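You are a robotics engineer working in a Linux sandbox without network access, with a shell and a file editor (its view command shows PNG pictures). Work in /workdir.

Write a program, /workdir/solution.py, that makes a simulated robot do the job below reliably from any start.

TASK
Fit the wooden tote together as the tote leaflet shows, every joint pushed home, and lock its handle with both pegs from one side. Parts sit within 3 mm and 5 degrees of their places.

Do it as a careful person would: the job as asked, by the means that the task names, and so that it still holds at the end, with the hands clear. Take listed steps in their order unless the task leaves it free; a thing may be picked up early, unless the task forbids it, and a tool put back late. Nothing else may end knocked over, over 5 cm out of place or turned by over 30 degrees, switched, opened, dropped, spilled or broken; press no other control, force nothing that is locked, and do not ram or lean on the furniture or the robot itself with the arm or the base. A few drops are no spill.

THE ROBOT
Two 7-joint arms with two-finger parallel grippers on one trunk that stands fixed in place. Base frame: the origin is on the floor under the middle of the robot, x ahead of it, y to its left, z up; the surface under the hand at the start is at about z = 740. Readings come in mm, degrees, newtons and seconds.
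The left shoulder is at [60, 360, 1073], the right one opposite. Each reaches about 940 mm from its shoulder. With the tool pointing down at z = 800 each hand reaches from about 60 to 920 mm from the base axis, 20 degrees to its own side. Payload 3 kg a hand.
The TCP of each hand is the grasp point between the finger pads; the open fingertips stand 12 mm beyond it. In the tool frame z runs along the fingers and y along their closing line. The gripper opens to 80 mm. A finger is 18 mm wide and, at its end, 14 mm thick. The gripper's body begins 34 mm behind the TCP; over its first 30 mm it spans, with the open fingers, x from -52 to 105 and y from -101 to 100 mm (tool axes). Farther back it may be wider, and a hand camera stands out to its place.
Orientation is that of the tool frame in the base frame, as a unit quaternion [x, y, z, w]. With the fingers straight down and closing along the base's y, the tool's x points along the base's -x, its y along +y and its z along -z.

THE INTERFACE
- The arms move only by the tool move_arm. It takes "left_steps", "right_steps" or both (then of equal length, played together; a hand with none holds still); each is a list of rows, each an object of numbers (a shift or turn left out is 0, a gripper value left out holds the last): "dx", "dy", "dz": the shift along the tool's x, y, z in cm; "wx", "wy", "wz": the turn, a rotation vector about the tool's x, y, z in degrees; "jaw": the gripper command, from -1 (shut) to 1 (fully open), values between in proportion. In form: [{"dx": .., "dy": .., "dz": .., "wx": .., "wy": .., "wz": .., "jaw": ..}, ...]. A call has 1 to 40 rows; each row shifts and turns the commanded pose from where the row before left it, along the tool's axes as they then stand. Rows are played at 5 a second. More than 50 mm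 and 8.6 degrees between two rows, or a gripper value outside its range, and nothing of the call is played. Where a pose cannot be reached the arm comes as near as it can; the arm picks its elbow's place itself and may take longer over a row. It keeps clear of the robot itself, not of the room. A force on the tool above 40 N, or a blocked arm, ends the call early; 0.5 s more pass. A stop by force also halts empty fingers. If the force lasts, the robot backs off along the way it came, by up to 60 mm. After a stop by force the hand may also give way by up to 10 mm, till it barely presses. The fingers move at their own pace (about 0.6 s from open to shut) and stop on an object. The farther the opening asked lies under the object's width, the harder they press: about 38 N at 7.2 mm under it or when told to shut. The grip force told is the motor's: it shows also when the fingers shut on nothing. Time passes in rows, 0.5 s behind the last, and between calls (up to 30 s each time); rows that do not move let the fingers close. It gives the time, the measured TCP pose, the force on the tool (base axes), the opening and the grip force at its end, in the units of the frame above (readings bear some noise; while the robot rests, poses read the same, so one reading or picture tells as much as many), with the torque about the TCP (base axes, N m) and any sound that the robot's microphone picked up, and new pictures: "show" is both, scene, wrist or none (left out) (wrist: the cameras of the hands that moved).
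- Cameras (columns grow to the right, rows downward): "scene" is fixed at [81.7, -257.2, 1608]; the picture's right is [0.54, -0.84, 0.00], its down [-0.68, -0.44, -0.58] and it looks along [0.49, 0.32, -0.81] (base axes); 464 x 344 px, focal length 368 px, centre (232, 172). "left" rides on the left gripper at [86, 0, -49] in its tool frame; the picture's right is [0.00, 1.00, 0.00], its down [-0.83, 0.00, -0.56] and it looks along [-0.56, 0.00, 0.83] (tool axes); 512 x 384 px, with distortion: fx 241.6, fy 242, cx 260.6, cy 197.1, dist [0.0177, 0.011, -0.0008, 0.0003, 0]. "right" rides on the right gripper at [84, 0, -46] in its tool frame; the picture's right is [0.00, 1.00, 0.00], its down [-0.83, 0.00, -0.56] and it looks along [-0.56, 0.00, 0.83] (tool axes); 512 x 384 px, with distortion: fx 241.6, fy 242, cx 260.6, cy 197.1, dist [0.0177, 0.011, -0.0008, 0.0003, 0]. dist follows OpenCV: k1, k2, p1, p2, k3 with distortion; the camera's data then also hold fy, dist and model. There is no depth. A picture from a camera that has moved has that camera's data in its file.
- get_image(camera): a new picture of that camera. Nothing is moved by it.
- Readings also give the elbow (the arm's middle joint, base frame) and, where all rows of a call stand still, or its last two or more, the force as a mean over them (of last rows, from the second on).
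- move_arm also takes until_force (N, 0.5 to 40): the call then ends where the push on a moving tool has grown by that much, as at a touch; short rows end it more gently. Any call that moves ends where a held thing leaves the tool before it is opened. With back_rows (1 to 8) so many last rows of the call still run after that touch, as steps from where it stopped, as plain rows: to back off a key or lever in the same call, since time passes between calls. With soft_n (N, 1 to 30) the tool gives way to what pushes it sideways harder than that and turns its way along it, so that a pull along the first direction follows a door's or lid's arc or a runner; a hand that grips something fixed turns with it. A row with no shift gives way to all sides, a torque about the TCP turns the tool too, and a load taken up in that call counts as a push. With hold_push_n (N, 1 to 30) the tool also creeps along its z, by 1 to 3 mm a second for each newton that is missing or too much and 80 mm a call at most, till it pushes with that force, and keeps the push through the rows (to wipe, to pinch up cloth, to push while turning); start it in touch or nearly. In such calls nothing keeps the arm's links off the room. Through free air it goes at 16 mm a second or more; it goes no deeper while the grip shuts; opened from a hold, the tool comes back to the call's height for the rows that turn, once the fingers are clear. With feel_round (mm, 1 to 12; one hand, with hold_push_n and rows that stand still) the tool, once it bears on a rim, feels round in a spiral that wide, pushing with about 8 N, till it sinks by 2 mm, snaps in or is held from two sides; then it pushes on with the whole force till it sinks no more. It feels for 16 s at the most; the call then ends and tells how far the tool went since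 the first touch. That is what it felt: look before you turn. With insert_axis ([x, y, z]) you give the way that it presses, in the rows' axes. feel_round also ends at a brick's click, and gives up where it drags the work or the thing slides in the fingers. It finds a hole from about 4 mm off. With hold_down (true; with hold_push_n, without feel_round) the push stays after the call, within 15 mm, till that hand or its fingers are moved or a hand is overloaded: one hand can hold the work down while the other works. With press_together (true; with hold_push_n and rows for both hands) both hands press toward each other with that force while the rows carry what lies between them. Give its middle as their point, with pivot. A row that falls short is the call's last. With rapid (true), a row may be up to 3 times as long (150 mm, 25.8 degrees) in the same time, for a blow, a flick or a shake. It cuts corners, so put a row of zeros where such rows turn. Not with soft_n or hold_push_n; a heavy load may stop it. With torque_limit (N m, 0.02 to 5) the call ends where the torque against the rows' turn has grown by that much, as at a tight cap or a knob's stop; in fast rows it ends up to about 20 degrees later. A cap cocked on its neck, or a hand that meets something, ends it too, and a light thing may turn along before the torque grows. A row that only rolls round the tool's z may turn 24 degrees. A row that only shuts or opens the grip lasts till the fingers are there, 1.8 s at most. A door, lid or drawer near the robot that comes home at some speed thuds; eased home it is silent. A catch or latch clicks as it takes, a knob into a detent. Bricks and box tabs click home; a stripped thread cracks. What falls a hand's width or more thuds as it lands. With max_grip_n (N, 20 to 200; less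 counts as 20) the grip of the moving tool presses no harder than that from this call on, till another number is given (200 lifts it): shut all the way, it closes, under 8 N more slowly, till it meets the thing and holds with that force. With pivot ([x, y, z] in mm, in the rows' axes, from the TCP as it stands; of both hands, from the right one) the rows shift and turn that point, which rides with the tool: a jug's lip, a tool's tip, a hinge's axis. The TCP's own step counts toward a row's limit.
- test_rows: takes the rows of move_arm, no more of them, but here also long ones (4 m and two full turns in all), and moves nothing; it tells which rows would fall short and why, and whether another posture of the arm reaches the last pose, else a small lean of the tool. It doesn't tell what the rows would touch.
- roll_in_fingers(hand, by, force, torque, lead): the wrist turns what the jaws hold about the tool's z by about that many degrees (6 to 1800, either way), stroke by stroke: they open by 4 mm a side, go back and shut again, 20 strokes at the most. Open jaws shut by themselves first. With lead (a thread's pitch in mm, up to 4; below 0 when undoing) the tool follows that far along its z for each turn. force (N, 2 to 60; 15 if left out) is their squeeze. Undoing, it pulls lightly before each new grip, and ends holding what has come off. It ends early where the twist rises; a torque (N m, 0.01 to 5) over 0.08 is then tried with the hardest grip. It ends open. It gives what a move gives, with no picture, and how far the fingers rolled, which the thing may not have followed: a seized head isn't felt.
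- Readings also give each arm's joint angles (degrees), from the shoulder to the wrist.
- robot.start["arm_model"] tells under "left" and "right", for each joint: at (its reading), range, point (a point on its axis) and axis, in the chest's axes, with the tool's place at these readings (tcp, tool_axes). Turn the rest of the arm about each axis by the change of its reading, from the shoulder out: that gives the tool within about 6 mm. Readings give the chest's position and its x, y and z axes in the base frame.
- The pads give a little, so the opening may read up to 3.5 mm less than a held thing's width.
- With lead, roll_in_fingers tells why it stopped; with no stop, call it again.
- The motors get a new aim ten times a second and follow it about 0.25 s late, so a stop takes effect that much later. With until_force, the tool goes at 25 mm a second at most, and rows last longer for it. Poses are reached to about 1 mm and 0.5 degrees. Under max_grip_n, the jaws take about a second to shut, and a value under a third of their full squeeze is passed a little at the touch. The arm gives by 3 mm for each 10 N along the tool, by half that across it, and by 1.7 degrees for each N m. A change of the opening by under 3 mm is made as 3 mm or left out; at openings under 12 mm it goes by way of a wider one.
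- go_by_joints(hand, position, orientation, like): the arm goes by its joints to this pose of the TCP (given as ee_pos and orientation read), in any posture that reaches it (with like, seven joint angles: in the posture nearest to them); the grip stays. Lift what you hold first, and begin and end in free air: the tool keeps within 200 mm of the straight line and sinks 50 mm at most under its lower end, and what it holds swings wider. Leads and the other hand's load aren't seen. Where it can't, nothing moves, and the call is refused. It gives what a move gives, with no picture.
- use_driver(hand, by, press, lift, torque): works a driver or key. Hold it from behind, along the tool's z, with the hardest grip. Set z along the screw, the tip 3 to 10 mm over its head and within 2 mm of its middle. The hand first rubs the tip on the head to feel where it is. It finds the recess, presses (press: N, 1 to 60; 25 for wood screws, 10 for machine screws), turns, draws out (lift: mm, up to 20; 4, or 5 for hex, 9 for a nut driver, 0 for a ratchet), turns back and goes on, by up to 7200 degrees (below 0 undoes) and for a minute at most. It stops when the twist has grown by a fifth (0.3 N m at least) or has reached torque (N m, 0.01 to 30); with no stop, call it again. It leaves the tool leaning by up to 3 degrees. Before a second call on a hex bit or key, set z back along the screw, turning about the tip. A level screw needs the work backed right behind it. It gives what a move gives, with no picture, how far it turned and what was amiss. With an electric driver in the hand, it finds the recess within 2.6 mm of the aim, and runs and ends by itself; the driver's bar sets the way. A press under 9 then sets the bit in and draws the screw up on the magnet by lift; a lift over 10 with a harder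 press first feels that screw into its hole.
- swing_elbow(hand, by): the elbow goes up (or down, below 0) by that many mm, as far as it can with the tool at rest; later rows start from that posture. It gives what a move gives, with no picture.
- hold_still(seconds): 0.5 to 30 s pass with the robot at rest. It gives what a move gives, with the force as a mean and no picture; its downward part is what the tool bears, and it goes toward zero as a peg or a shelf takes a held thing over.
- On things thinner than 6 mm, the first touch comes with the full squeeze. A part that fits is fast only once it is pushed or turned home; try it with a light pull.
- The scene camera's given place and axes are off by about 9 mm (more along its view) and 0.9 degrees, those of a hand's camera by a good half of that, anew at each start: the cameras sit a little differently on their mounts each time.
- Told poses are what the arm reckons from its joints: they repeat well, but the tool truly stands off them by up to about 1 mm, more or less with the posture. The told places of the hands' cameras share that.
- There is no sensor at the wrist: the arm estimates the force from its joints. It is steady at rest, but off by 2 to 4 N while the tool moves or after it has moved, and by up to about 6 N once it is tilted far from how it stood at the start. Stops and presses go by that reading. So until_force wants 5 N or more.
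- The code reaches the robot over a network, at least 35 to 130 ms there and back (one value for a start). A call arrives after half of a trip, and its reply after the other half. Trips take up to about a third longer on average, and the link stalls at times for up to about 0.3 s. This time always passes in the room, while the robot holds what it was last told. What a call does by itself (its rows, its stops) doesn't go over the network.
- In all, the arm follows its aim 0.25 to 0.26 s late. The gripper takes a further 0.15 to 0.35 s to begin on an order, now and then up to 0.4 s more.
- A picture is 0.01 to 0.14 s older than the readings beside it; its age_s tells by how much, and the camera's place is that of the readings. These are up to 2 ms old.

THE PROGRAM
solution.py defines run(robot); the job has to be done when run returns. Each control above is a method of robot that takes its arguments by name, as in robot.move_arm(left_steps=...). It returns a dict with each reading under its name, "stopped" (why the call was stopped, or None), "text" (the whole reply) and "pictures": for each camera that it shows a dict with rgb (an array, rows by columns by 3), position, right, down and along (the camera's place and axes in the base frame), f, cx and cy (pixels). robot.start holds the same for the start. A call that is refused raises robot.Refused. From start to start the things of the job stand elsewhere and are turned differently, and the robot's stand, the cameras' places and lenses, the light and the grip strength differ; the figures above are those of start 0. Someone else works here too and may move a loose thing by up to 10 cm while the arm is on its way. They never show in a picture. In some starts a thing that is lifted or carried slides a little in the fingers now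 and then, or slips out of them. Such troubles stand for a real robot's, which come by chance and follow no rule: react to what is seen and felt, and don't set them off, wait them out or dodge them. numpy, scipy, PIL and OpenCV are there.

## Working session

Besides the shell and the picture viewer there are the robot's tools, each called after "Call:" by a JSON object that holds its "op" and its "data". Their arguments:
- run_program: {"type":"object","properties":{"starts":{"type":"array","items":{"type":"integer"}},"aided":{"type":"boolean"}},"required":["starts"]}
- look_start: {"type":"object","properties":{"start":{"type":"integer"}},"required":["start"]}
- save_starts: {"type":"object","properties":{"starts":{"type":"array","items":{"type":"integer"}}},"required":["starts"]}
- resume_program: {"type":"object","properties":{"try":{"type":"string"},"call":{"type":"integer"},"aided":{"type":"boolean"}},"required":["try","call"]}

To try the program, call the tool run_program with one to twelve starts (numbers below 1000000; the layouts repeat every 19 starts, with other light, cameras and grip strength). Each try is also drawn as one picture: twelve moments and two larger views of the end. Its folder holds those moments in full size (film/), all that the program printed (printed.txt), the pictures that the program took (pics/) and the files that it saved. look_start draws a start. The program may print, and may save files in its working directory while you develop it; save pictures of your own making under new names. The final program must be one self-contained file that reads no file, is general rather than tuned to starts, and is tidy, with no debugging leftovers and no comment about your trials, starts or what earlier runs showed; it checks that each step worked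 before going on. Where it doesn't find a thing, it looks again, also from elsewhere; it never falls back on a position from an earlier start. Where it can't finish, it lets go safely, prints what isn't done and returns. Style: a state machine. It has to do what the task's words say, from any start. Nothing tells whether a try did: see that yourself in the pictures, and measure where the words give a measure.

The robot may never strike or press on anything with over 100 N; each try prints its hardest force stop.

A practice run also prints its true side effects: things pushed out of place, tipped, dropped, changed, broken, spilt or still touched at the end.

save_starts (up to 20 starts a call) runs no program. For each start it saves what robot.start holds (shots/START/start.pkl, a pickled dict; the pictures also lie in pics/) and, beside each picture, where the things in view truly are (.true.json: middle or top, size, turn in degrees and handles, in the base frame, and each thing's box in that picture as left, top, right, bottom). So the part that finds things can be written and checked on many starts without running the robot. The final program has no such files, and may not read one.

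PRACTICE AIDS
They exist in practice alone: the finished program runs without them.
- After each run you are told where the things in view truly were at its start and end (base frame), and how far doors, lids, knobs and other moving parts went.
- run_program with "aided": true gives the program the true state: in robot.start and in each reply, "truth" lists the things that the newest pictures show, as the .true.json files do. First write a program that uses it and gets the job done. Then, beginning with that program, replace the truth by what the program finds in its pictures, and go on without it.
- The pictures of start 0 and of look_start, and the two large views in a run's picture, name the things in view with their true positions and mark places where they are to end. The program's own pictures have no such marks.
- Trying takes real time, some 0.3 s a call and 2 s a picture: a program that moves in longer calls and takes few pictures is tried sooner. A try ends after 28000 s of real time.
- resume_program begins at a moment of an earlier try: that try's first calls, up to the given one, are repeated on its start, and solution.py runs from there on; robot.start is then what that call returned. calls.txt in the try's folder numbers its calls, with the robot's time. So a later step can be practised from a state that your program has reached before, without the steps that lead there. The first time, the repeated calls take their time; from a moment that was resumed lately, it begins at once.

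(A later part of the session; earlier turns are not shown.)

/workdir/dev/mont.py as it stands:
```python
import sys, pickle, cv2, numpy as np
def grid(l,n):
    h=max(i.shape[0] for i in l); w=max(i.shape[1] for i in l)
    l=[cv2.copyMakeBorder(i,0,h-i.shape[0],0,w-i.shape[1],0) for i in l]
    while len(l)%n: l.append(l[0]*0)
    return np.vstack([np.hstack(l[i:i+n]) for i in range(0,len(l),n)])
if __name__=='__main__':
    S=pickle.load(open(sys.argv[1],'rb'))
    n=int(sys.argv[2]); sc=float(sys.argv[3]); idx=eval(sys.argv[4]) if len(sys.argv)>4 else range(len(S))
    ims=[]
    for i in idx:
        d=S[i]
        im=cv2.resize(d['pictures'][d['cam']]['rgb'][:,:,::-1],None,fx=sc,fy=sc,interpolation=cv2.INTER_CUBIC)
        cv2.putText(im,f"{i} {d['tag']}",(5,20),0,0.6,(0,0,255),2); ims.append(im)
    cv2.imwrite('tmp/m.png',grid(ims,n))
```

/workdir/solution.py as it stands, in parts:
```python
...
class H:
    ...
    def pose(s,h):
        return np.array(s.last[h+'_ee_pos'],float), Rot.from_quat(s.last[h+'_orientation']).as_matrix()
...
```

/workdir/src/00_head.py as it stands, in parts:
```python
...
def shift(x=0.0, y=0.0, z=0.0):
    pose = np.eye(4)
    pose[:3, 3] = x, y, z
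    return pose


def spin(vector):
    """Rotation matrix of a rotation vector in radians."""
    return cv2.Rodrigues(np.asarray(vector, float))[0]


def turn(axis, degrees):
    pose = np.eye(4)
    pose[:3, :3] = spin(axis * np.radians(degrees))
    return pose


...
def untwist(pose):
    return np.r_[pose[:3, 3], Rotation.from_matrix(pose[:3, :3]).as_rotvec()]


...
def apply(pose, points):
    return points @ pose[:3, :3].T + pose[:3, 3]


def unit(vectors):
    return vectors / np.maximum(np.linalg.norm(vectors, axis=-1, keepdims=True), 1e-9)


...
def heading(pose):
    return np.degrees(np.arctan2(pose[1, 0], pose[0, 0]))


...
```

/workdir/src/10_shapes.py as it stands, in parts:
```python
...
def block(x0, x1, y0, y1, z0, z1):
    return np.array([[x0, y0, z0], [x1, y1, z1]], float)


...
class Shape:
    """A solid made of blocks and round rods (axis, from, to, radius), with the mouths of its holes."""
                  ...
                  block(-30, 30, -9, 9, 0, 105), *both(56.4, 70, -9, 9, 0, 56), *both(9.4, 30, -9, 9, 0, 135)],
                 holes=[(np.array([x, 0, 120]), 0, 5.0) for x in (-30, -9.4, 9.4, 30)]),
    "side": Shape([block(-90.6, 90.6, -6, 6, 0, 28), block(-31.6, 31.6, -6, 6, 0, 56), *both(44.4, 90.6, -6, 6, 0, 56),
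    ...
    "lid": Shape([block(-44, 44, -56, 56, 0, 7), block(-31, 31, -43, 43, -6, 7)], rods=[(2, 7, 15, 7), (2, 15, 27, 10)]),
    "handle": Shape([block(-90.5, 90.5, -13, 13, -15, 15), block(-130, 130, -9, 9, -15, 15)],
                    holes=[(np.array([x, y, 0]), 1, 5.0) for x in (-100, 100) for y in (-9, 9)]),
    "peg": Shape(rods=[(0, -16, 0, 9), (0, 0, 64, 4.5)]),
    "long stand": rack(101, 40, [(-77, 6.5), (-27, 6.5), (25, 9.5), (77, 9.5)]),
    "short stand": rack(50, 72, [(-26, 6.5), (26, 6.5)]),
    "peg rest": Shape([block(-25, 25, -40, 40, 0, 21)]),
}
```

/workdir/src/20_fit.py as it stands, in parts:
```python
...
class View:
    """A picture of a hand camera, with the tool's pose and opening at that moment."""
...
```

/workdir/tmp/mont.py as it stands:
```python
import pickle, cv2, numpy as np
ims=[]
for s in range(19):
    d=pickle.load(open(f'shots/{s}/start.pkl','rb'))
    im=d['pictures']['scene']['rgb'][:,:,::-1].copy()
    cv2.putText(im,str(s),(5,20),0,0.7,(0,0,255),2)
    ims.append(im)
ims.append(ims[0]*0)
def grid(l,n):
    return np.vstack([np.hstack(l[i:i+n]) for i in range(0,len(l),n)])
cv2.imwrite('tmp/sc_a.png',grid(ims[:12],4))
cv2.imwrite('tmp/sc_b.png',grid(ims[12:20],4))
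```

View /workdir/tmp/m.png

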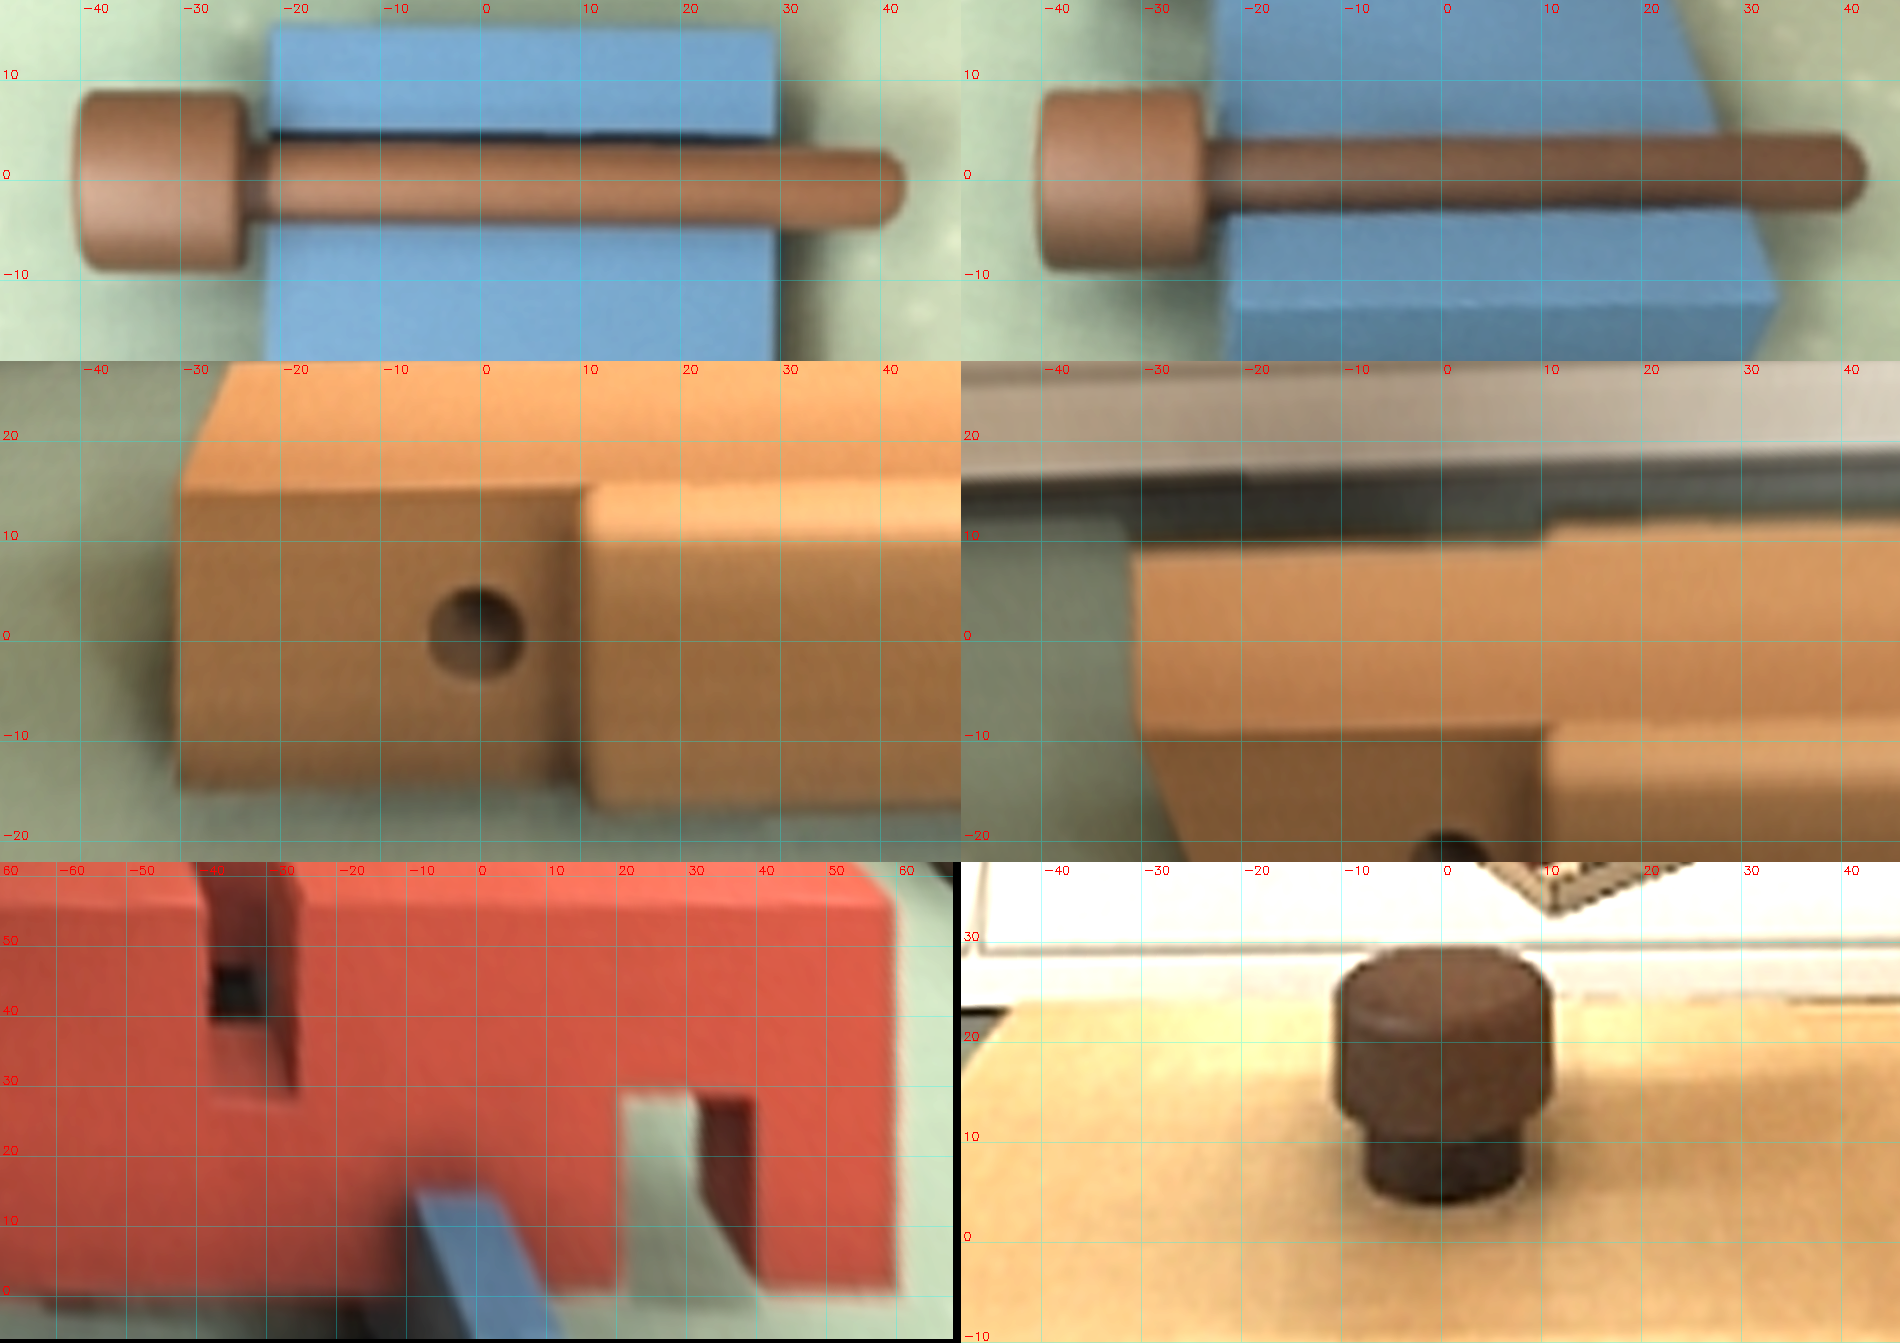

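```bash
cd /workdir; python3 - <<'E'
import re
s=open('src/10_shapes.py').read()
s=s.replace('rods=[(0, -16, 0, 9), (0, 0, 64, 4.5)])','rods=[(0, -16, 0, 9), (0, 0, 63, 4)])')
s=s.replace('block(-90.5, 90.5, -13, 13, -15, 15)','block(-90, 90, -12.2, 12.2, -15, 15)')
s=s.replace('(np.array([x, y, 0]), 1, 5.0)','(np.array([x, y, 0]), 1, 4.6)').replace('(np.array([x, 0, 120]), 0, 5.0)','(np.array([x, 0, 120]), 0, 4.6)')
s=s.replace('''    "peg rest": Shape([block(-25, 25, -40, 40, 0, 21)]),
''','''    "peg rest": Shape([block(-25, 25, -40, 40, 0, 16), block(-25, 25, -20.5, 20.5, 0, 21),
                       block(-25, 25, 29.5, 40, 0, 21), block(-25, 25, -40, -29.5, 0, 21)]),
    "leaflet": Shape([block(0, 2, -210, 210, 0, 297)], pitch=8.0),
''')
open('src/10_shapes.py','w').write(s)
E
cat > src/30_arm.py <<'E'
# ---------------------------------------------------------------- the arms

class Trouble(Exception):
    """A step did not go as planned."""


class Chain:
    """Kinematics of one arm."""

    def __init__(self, start, hand):
        model, axes, chest = start["arm_model"][hand], np.array(start["chest axes"]).T, np.array(start["chest position"])
        self.zero, self.limits = np.array(model["at"]), np.array(model["range"])
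        self.points, self.axes = np.array(model["point"]) @ axes.T + chest, unit(np.array(model["axis"]) @ axes.T)
        self.tool = shift(*(axes @ model["tcp"] + chest))
        self.tool[:3, :3] = Rotation.from_matrix(axes @ np.array(model["tool_axes"]).T).as_matrix()

    def forward(self, joints):
        """The tool's pose, and a point and the axis of each joint."""
        frame, points, axes = np.eye(4), np.empty((7, 3)), np.empty((7, 3))
        for k, angle in enumerate(np.radians(joints - self.zero)):
            points[k], axes[k] = apply(frame, self.points[k]), frame[:3, :3] @ self.axes[k]
            link = np.eye(4)
            link[:3, :3] = spin(self.axes[k] * angle)
            link[:3, 3] = self.points[k] - link[:3, :3] @ self.points[k]
            frame = frame @ link
        return frame @ self.tool, points, axes

    def solve(self, pose, joints, swivel):
        """Joint angles near the given ones that reach the pose with the third joint at swivel, or None."""
        for _ in range(30):
            tool, points, axes = self.forward(joints)
            miss = np.r_[pose[:3, 3] - tool[:3, 3], 300 * cv2.Rodrigues(pose[:3, :3] @ tool[:3, :3].T)[0].ravel(),
                         100 * np.radians(swivel - joints[2])]
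            if np.linalg.norm(miss) < 0.5:
                return joints
            jacobian = np.vstack([np.cross(axes, tool[:3, 3] - points).T, 300 * axes.T, 100 * np.eye(7)[2]])
            step = np.degrees(np.linalg.solve(jacobian.T @ jacobian + 100 * np.eye(7), jacobian.T @ miss))
            moved = (joints + step * min(1, 30 / np.abs(step).max())).clip(self.limits[:, 0] + 2, self.limits[:, 1] - 2)
            if np.abs(moved - joints).max() < 0.02:
                break
            joints = moved
        return None

    def postures(self, pose, swivel):
        """Elbow-up postures that reach the pose."""
        way = pose[:3, 3] - 210 * pose[:3, 2] - self.points[0]
        bearing = np.degrees(np.arctan2(way[1], way[0]))
        roll = heading(pose @ inv(DOWN)) - bearing
        for last in (roll - 360, roll, roll + 360):
            last *= self.axes[6, 2]
            if self.limits[6, 0] - 45 < last < self.limits[6, 1] + 45:
                guess = np.array([(bearing * self.axes[0, 2]) - 0.7 * swivel, 15, swivel, 110, 0, 55, last])
                joints = self.solve(pose, guess.clip(*self.limits.T), swivel)
                if joints is not None:
                    yield joints

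    def strain(self, joints):
        """How awkward a posture is: near the joints' limits, stretched out or with the elbow swung aside."""
        room = np.minimum(joints - self.limits[:, 0], self.limits[:, 1] - joints)
        return (((20 - room).clip(0) / 8) ** 2).sum() + (max(0, 62 - joints[3]) / 10) ** 2 + (joints[2] / 40) ** 2 + (joints[4] / 90) ** 2


class Arm:
    """One arm with its hand and camera.  pose is where the tool is, aim where it is told to be."""

    def __init__(self, robot, hand):
        self.robot, self.hand = robot, hand
        self.side = 1 if hand == "left" else -1
        self.chain = Chain(robot.start, hand)
        self.mounts = []
        self.read(robot.start)
        self.aim = self.pose
        self.view(robot.start)
        self.mount = self.told_mount.copy()

    def read(self, reply):
        self.pose = shift(*reply[self.hand + "_ee_pos"])
        self.pose[:3, :3] = Rotation.from_quat(reply[self.hand + "_orientation"]).as_matrix()
        self.joints = np.array(reply[self.hand + "_joint angles"], float)
        self.gap = reply[self.hand + "_finger_gap"]
        self.force = np.array(reply[self.hand + "_force"], float)
        self.stopped = reply["stopped"]
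        if self.stopped:
            self.aim = self.pose

    def view(self, reply):
        """The reply's picture.  The camera's axes are told more finely than the tool's, so they refine the pose."""
        picture = reply["pictures"][self.hand]
        camera = shift(*picture["position"])
        camera[:3, :3] = Rotation.from_matrix(np.array([picture[k] for k in ("right", "down", "along")]).T).as_matrix()
        self.mounts.append(inv(self.pose) @ camera)
        if len(self.mounts) == 1:
            self.told_mount = self.mounts[0]
        self.pose = self.pose.copy()
        self.pose[:3, :3] = camera[:3, :3] @ self.told_mount[:3, :3].T
        return View(self, picture, self.pose, self.gap)

    def play(self, rows, **options):
        reply = self.robot.move_arm(**{self.hand + "_steps": rows}, **options)
        self.read(reply)
        return reply

    def look(self):
        return self.view(self.play([{}, {}], show="wrist"))

    def rows(self, target, step):
        """Rows along the straight line from the aim to the target."""
        way, angle = target[:3, 3] - self.aim[:3, 3], np.degrees(untwist(inv(self.aim) @ target)[3:])
        count = max(1, int(np.ceil(max(np.linalg.norm(way) / step, np.linalg.norm(angle) / min(6, step)))))
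        rows, axes = [], self.aim[:3, :3]
        for _ in range(count):
            values = np.r_[axes.T @ way / 10, angle] / count
            rows.append(dict(zip(("dx", "dy", "dz", "wx", "wy", "wz"), map(float, values))))
            axes = axes @ spin(np.radians(angle) / count)
        return rows

    def line(self, target, step=25.0, **options):
        """Move in a straight line, step mm a row.  True if nothing stopped it."""
        rows = self.rows(target, step)
        self.aim = target
        for first in range(0, len(rows), 40):
            self.play(rows[first:first + 40], **options)
            if self.stopped:
                return False
        return True

    def swing(self, target, joints):
        """Move by the joints into the given posture.  True if the arm got there."""
        try:
            self.read(self.robot.go_by_joints(hand=self.hand, position=target[:3, 3].tolist(), like=joints.tolist(),
                                              orientation=Rotation.from_matrix(target[:3, :3]).as_quat().tolist()))
        except self.robot.Refused:
            return False
        self.aim = self.pose
        return not self.stopped

    def jaws(self, gap, **options):
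        self.play([{"jaw": float(np.clip(gap / 40 - 1, -1, 1))}, {}, {}, {}], **options)


def gaze(arm, target, distance, bearing, slope):
    """Tool pose whose camera looks at the target along that bearing, slope degrees below the horizon."""
    camera = shift(*target) @ turn(Z, bearing) @ turn(Y, slope + 90) @ turn(Z, 90) @ shift(z=-distance)
    return camera @ inv(arm.mount)


E
cat > dev/log.py <<'E'
# ---- dev instrumentation
import pickle as _pk, time as _tm, traceback as _tb
_LOG=open('log.txt','w'); _VIEWS=[]; _T0=_tm.time()
np.set_printoptions(precision=2,suppress=True,linewidth=220)
def log(*a): print(*a,file=_LOG,flush=True)
def show(T): return f"{T[:3,3].round(2)} yaw {heading(T):.2f} tilt {np.degrees(T[2,:2]).round(2)}"
_view0=Arm.view
def _view(self,reply):
    v=_view0(self,reply)
    v.id=len(_VIEWS)
    _VIEWS.append(dict(hand=self.hand,picture=reply['pictures'][self.hand],tool=v.tool,gap=self.gap,told=self.told_mount,mount=getattr(self,'mount',self.told_mount).copy(),joints=self.joints,truth=reply.get('truth'),t=reply.get('time_s')))
    return v
Arm.view=_view
def dump(): _pk.dump(_VIEWS,open('views.pkl','wb'))
E
cat > dev/e5.py <<'E'
SURVEY={'left':[((600,150,740),400,0,70),((600,400,740),380,45,68),((620,120,740),360,-70,62)],
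        'right':[((650,-80,740),400,0,70),((600,60,740),360,75,62),((620,-160,740),360,-35,68)]}
def run(robot):
    arms={h:Arm(robot,h) for h in HANDS}
    def go(a,T):
        q=min(a.chain.postures(T,0),key=a.chain.strain); ok=a.swing(T,q); log(a.hand,show(T),q,a.joints,ok,a.stopped)
    park=lambda a: go(a,shift(420,400*a.side,1080)@DOWN)
    park(arms['right'])
    for h in HANDS:
        a=arms[h]
        for s in SURVEY[h]:
            go(a,gaze(a,*s)); a.look()
        park(a)
    dump()
E
cat src/[0-3]*.py dev/log.py dev/e5.py > solution.py
python3 - <<'E'
import sys; sys.path.insert(0,'dev')
from lib import *
class R: start=pickle.load(open('shots/6/start.pkl','rb'))
exec(open('dev/e5.py').read())
for h in HANDS:
    a=Arm(R,h)
    for s in SURVEY[h]:
        T=gaze(a,*s); t=time.time(); print(h,T[:3,3],heading(T@inv(DOWN)),T[:3,2],list(a.chain.postures(T,0)),time.time()-t)
E
```

```text
left [ 534.22  148.74 1046.98] -0.03955981214939929 [-0.25 -0.   -0.97] [array([ 22.17,   4.07,  -0.  , 114.99,   5.53,  74.23,  19.98])] 0.0009121894836425781
left [ 552.13  350.34 1025.95] 44.960764033692804 [-0.15 -0.15 -0.98] [array([ -1.67,  -1.68,  -0.  , 126.01,   9.23,  64.92,  38.69])] 0.0006098747253417969
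left [588.35 203.28 999.51] -70.03857190607337 [-0.04  0.1  -0.99] [array([ 17.89,   7.06,  -0.  , 119.89,  -5.88,  57.04, -48.81])] 0.000568389892578125
right [ 584.3   -79.87 1046.79] -0.026031281723730253 [-0.25  0.   -0.97] [array([26.13, 16.74, -0.01, 97.87,  6.39, 78.25, 24.15])] 0.0005896091461181641
right [576.85 -25.91 999.34] 74.9746169491522 [-0.03 -0.1  -0.99] [array([ 33.93,  17.95,   0.  , 104.39,  -4.57,  62.46, -38.75])] 0.0005719661712646484
right [ 569.79 -124.69 1007.22] -35.02581865953334 [-0.17  0.12 -0.98] [array([ 21.84,   9.65,  -0.  , 114.85,  11.53,  62.69,  50.93])] 0.0005502700805664062
```

```bash
cd /workdir && ls -la . src dev && cat src/00_head.py src/10_shapes.py
```

```text
.:
total 64
drwxr-xr-x  9 agent agent  4096 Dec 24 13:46 .
drwxr-xr-x 22 root  root   4096 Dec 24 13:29 ..
drwxr-xr-x  2 agent agent  4096 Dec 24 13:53 dev
drwxr-xr-x  2 agent agent  4096 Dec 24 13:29 pics
drwxr-xr-x  9 agent agent  4096 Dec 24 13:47 runs
drwxr-xr-x 21 agent agent  4096 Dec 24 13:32 shots
-rw-r--r--  1 agent agent 25608 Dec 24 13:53 solution.py
drwxr-xr-x  2 agent agent  4096 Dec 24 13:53 src
drwxr-xr-x  3 agent agent  4096 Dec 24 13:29 start0
drwxr-xr-x  2 agent agent  4096 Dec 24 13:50 tmp

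dev:
total 52
drwxr-xr-x 2 agent agent 4096 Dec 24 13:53 .
drwxr-xr-x 9 agent agent 4096 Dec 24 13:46 ..
-rw-r--r-- 1 agent agent 5193 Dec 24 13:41 base.py
-rw-r--r-- 1 agent agent  480 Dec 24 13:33 e1.py
-rw-r--r-- 1 agent agent 1480 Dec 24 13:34 e2.py
-rw-r--r-- 1 agent agent 1246 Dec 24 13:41 e3.py
-rw-r--r-- 1 agent agent  855 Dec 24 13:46 e4.py
-rw-r--r-- 1 agent agent  598 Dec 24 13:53 e5.py
-rw-r--r-- 1 agent agent 2215 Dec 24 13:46 lib.py
-rw-r--r-- 1 agent agent  740 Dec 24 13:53 log.py
-rw-r--r-- 1 agent agent  749 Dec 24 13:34 mont.py
-rw-r--r-- 1 agent agent 3011 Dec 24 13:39 v0.py

src:
total 40
drwxr-xr-x 2 agent agent 4096 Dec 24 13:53 .
drwxr-xr-x 9 agent agent 4096 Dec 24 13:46 ..
-rw-r--r-- 1 agent agent 1794 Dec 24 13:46 00_head.py
-rw-r--r-- 1 agent agent 7271 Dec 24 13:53 10_shapes.py
-rw-r--r-- 1 agent agent 8211 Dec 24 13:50 20_fit.py
-rw-r--r-- 1 agent agent 6994 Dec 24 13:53 30_arm.py
"""Fit the wooden tote together: ends, sides, dividers, lid, handle and two locking pegs.

Lengths are in mm.  Poses are 4 x 4 matrices.  Parts are found by fitting their drawings to the
edges in the hand cameras' pictures; grasps are planned against those drawings.
"""
import itertools

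import cv2
import numpy as np
from scipy.spatial.transform import Rotation

HANDS = ("left", "right")
TABLE = 740.0
X, Y, Z = np.eye(3)


# ---------------------------------------------------------------- poses

def shift(x=0.0, y=0.0, z=0.0):
    pose = np.eye(4)
    pose[:3, 3] = x, y, z
    return pose


def spin(vector):
    """Rotation matrix of a rotation vector in radians."""
    return cv2.Rodrigues(np.asarray(vector, float))[0]


def turn(axis, degrees):
    pose = np.eye(4)
    pose[:3, :3] = spin(axis * np.radians(degrees))
    return pose


def twist(step):
    """Pose of a small step: three shifts and a rotation vector in radians."""
    pose = shift(*step[:3])
    pose[:3, :3] = spin(step[3:])
    return pose


def untwist(pose):
    return np.r_[pose[:3, 3], Rotation.from_matrix(pose[:3, :3]).as_rotvec()]


def inv(pose):
    out = np.eye(4)
    out[:3, :3] = pose[:3, :3].T
    out[:3, 3] = -pose[:3, :3].T @ pose[:3, 3]
    return out


def apply(pose, points):
    return points @ pose[:3, :3].T + pose[:3, 3]


def unit(vectors):
    return vectors / np.maximum(np.linalg.norm(vectors, axis=-1, keepdims=True), 1e-9)


def apart(a, b):
    """Distance in mm and angle in degrees between two poses."""
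    step = untwist(inv(a) @ b)
    return np.linalg.norm(step[:3]), np.degrees(np.linalg.norm(step[3:]))


def heading(pose):
    return np.degrees(np.arctan2(pose[1, 0], pose[0, 0]))


DOWN = turn(Y, 180)     # fingers down, closing along y, the camera looking along +x


# ---------------------------------------------------------------- drawings of the things

def block(x0, x1, y0, y1, z0, z1):
    return np.array([[x0, y0, z0], [x1, y1, z1]], float)


def both(x0, x1, y0, y1, z0, z1):
    """A block and its mirror image in x."""
    return [block(x0, x1, y0, y1, z0, z1), block(-x1, -x0, y0, y1, z0, z1)]


def block_edges(blocks, pitch):
    """Points along the edges of a union of blocks, with their directions."""
    cuts = [np.unique(blocks[:, :, k]) for k in range(3)]
    cells = np.stack(np.meshgrid(*[(c[1:] + c[:-1]) / 2 for c in cuts], indexing="ij"), -1)
    inside = (cells[..., None, :] > blocks[:, 0]) & (cells[..., None, :] < blocks[:, 1])
    solid = np.pad(inside.all(-1).any(-1), 1).astype(int)
    points, ways = [], []
    for k in range(3):
        a, b = (k + 1) % 3, (k + 2) % 3
        grid = solid.transpose(a, b, k)
        corner = (grid[1:, 1:] + grid[:-1, 1:] + grid[1:, :-1] + grid[:-1, :-1]) % 2
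        for i, j in zip(*np.nonzero(corner.any(-1))):
            ends = cuts[k][np.nonzero(np.diff(corner[i, j]))[0]]
            for start, stop in ends.reshape(-1, 2):
                count = max(2, round((stop - start) / pitch))
                run = np.zeros((count, 3))
                run[:, a], run[:, b] = cuts[a][i], cuts[b][j]
                run[:, k] = start + (stop - start) * (np.arange(count) + 1) / (count + 1)
                points.append(run)
                ways.append(np.tile(np.eye(3)[k], (count, 1)))
    return points, ways


def ring(centre, axis, radius, count=20):
    """Points round a circle about one of the axes, with their directions."""
    a, b = np.eye(3)[(axis + 1) % 3], np.eye(3)[(axis + 2) % 3]
    angle = np.arange(count)[:, None] * 2 * np.pi / count
    return centre + radius * (np.cos(angle) * a + np.sin(angle) * b), np.cos(angle) * b - np.sin(angle) * a


class Shape:
    """A solid made of blocks and round rods (axis, from, to, radius), with the mouths of its holes."""

    def __init__(self, blocks=(), rods=(), holes=(), pitch=4.0):
        self.rods = rods
        points, ways = block_edges(np.array(blocks), pitch) if len(blocks) else ([], [])
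        rims = [(np.eye(3)[axis] * at, axis, radius) for axis, *ends, radius in rods for at in ends]
        for rim in [*holes, *rims]:
            circle, directions = ring(*rim)
            points.append(circle)
            ways.append(directions)
        self.points, self.ways = np.vstack(points), np.vstack(ways)
        self.blocks = np.array(blocks).reshape(-1, 2, 3)
        hulls = []
        for axis, start, stop, radius in rods:
            hulls.append(np.array([[-radius] * 3, [radius] * 3], float))
            hulls[-1][:, axis] = start, stop
        self.hull = np.array([*blocks, *hulls])
        self.bounds = np.array([self.hull[:, 0].min(0), self.hull[:, 1].max(0)])

    def edges(self, eye):
        """Edge points and directions, with the outlines of the rods as seen from eye."""
        points, ways = [self.points], [self.ways]
        for axis, start, stop, radius in self.rods:
            along = np.eye(3)[axis]
            out = eye - along * eye[axis]
            near = min(radius / max(np.linalg.norm(out), 1e-6), 1.0)
            line = along * np.arange(start + 2, stop - 1, 2.0)[:, None]
            for side in (-1, 1):
                points.append(line + radius * (near * unit(out) + side * np.sqrt(1 - near ** 2) * np.cross(along, unit(out))))
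                ways.append(np.tile(along, (len(line), 1)))
        return np.vstack(points), np.vstack(ways)

    def hides(self, eye, points, slack=0.35):
        """Which of the points lie behind or inside this solid, seen from eye."""
        rays = points - eye
        rays[np.abs(rays) < 1e-6] = 1e-6
        hidden = crosses(self.bounds[None], eye, rays)
        which = np.nonzero(hidden)[0]
        rays = rays[which]
        hit = np.zeros(len(rays), bool)
        if len(self.blocks):
            hit |= crosses(self.blocks + np.array([[slack], [-slack]]), eye, rays)
        for axis, start, stop, radius in self.rods:
            rest = [k for k in range(3) if k != axis]
            span = np.sort((np.array([start + slack, stop - slack]) - eye[axis]) / rays[:, [axis]], 1).clip(0, 1)
            nearest = (-(rays[:, rest] @ eye[rest]) / (rays[:, rest] ** 2).sum(1)).clip(span[:, 0], span[:, 1])
            close = np.linalg.norm(eye[rest] + nearest[:, None] * rays[:, rest], axis=1) < radius - slack
            hit |= close & (span[:, 1] > span[:, 0])
        hidden[which] = hit
        return hidden

    def distance(self, points):
        """Least distance of the points from the solid; below zero inside it."""
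        out = np.maximum(self.hull[:, 0] - points[:, None], points[:, None] - self.hull[:, 1])
        return (np.linalg.norm(out.clip(0), axis=2) + out.max(2).clip(None, 0)).min()


def crosses(blocks, eye, rays):
    """Which of the stretches from eye to eye + ray pass through one of the blocks."""
    a, b = (blocks[:, 0] - eye) / rays[:, None], (blocks[:, 1] - eye) / rays[:, None]
    return (np.minimum(a, b).max(2).clip(0) < np.maximum(a, b).min(2).clip(None, 1)).any(1)


def rack(length, width, slots):
    """A board stand: two slotted rails along y, joined at their ends."""
    cuts = [-length, *[at + side * gap for at, gap in slots for side in (-1, 1)], length]
    teeth = [b for y0, y1 in zip(cuts[::2], cuts[1::2]) for b in both(width - 12, width, y0, y1, 0, 36)]
    ties = [block(-width, width, -length, 12 - length, 0, 20), block(-width, width, length - 12, length, 0, 20)]
    return Shape(teeth + ties + both(width - 12, width, -length, length, 0, 20))


SHAPES = {
    "floor": Shape([block(-90.6, 90.6, -70, 70, -18, 0), *both(109.4, 130, -70, 70, -18, 0),
                    block(-130, 130, 25.4, 70, -18, 0), block(-130, 130, -70, -25.4, -18, 0)]),
    "end": Shape([block(-25, 25, -9, 9, -17, 28), block(-70, 70, -9, 9, 0, 28), block(-43.6, 43.6, -9, 9, 0, 56),
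                  block(-30, 30, -9, 9, 0, 105), *both(56.4, 70, -9, 9, 0, 56), *both(9.4, 30, -9, 9, 0, 135)],
                 holes=[(np.array([x, 0, 120]), 0, 4.6) for x in (-30, -9.4, 9.4, 30)]),
    "side": Shape([block(-90.6, 90.6, -6, 6, 0, 28), block(-31.6, 31.6, -6, 6, 0, 56), *both(44.4, 90.6, -6, 6, 0, 56),
                   *both(44.4, 130, -6, 6, 28, 56), *both(109.4, 130, -6, 6, 0, 56)]),
    "divider": Shape([block(-70, 70, -6, 6, 28, 56), block(-43.6, 43.6, -6, 6, 0, 56), *both(56.4, 70, -6, 6, 0, 56)]),
    "lid": Shape([block(-44, 44, -56, 56, 0, 7), block(-31, 31, -43, 43, -6, 7)], rods=[(2, 7, 15, 7), (2, 15, 27, 10)]),
    "handle": Shape([block(-90, 90, -12.2, 12.2, -15, 15), block(-130, 130, -9, 9, -15, 15)],
                    holes=[(np.array([x, y, 0]), 1, 4.6) for x in (-100, 100) for y in (-9, 9)]),
    "peg": Shape(rods=[(0, -16, 0, 9), (0, 0, 63, 4)]),
    "long stand": rack(101, 40, [(-77, 6.5), (-27, 6.5), (25, 9.5), (77, 9.5)]),
    "short stand": rack(50, 72, [(-26, 6.5), (26, 6.5)]),
    "peg rest": Shape([block(-25, 25, -40, 40, 0, 16), block(-25, 25, -20.5, 20.5, 0, 21),
                       block(-25, 25, 29.5, 40, 0, 21), block(-25, 25, -40, -29.5, 0, 21)]),
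    "leaflet": Shape([block(0, 2, -210, 210, 0, 297)], pitch=8.0),
}
```

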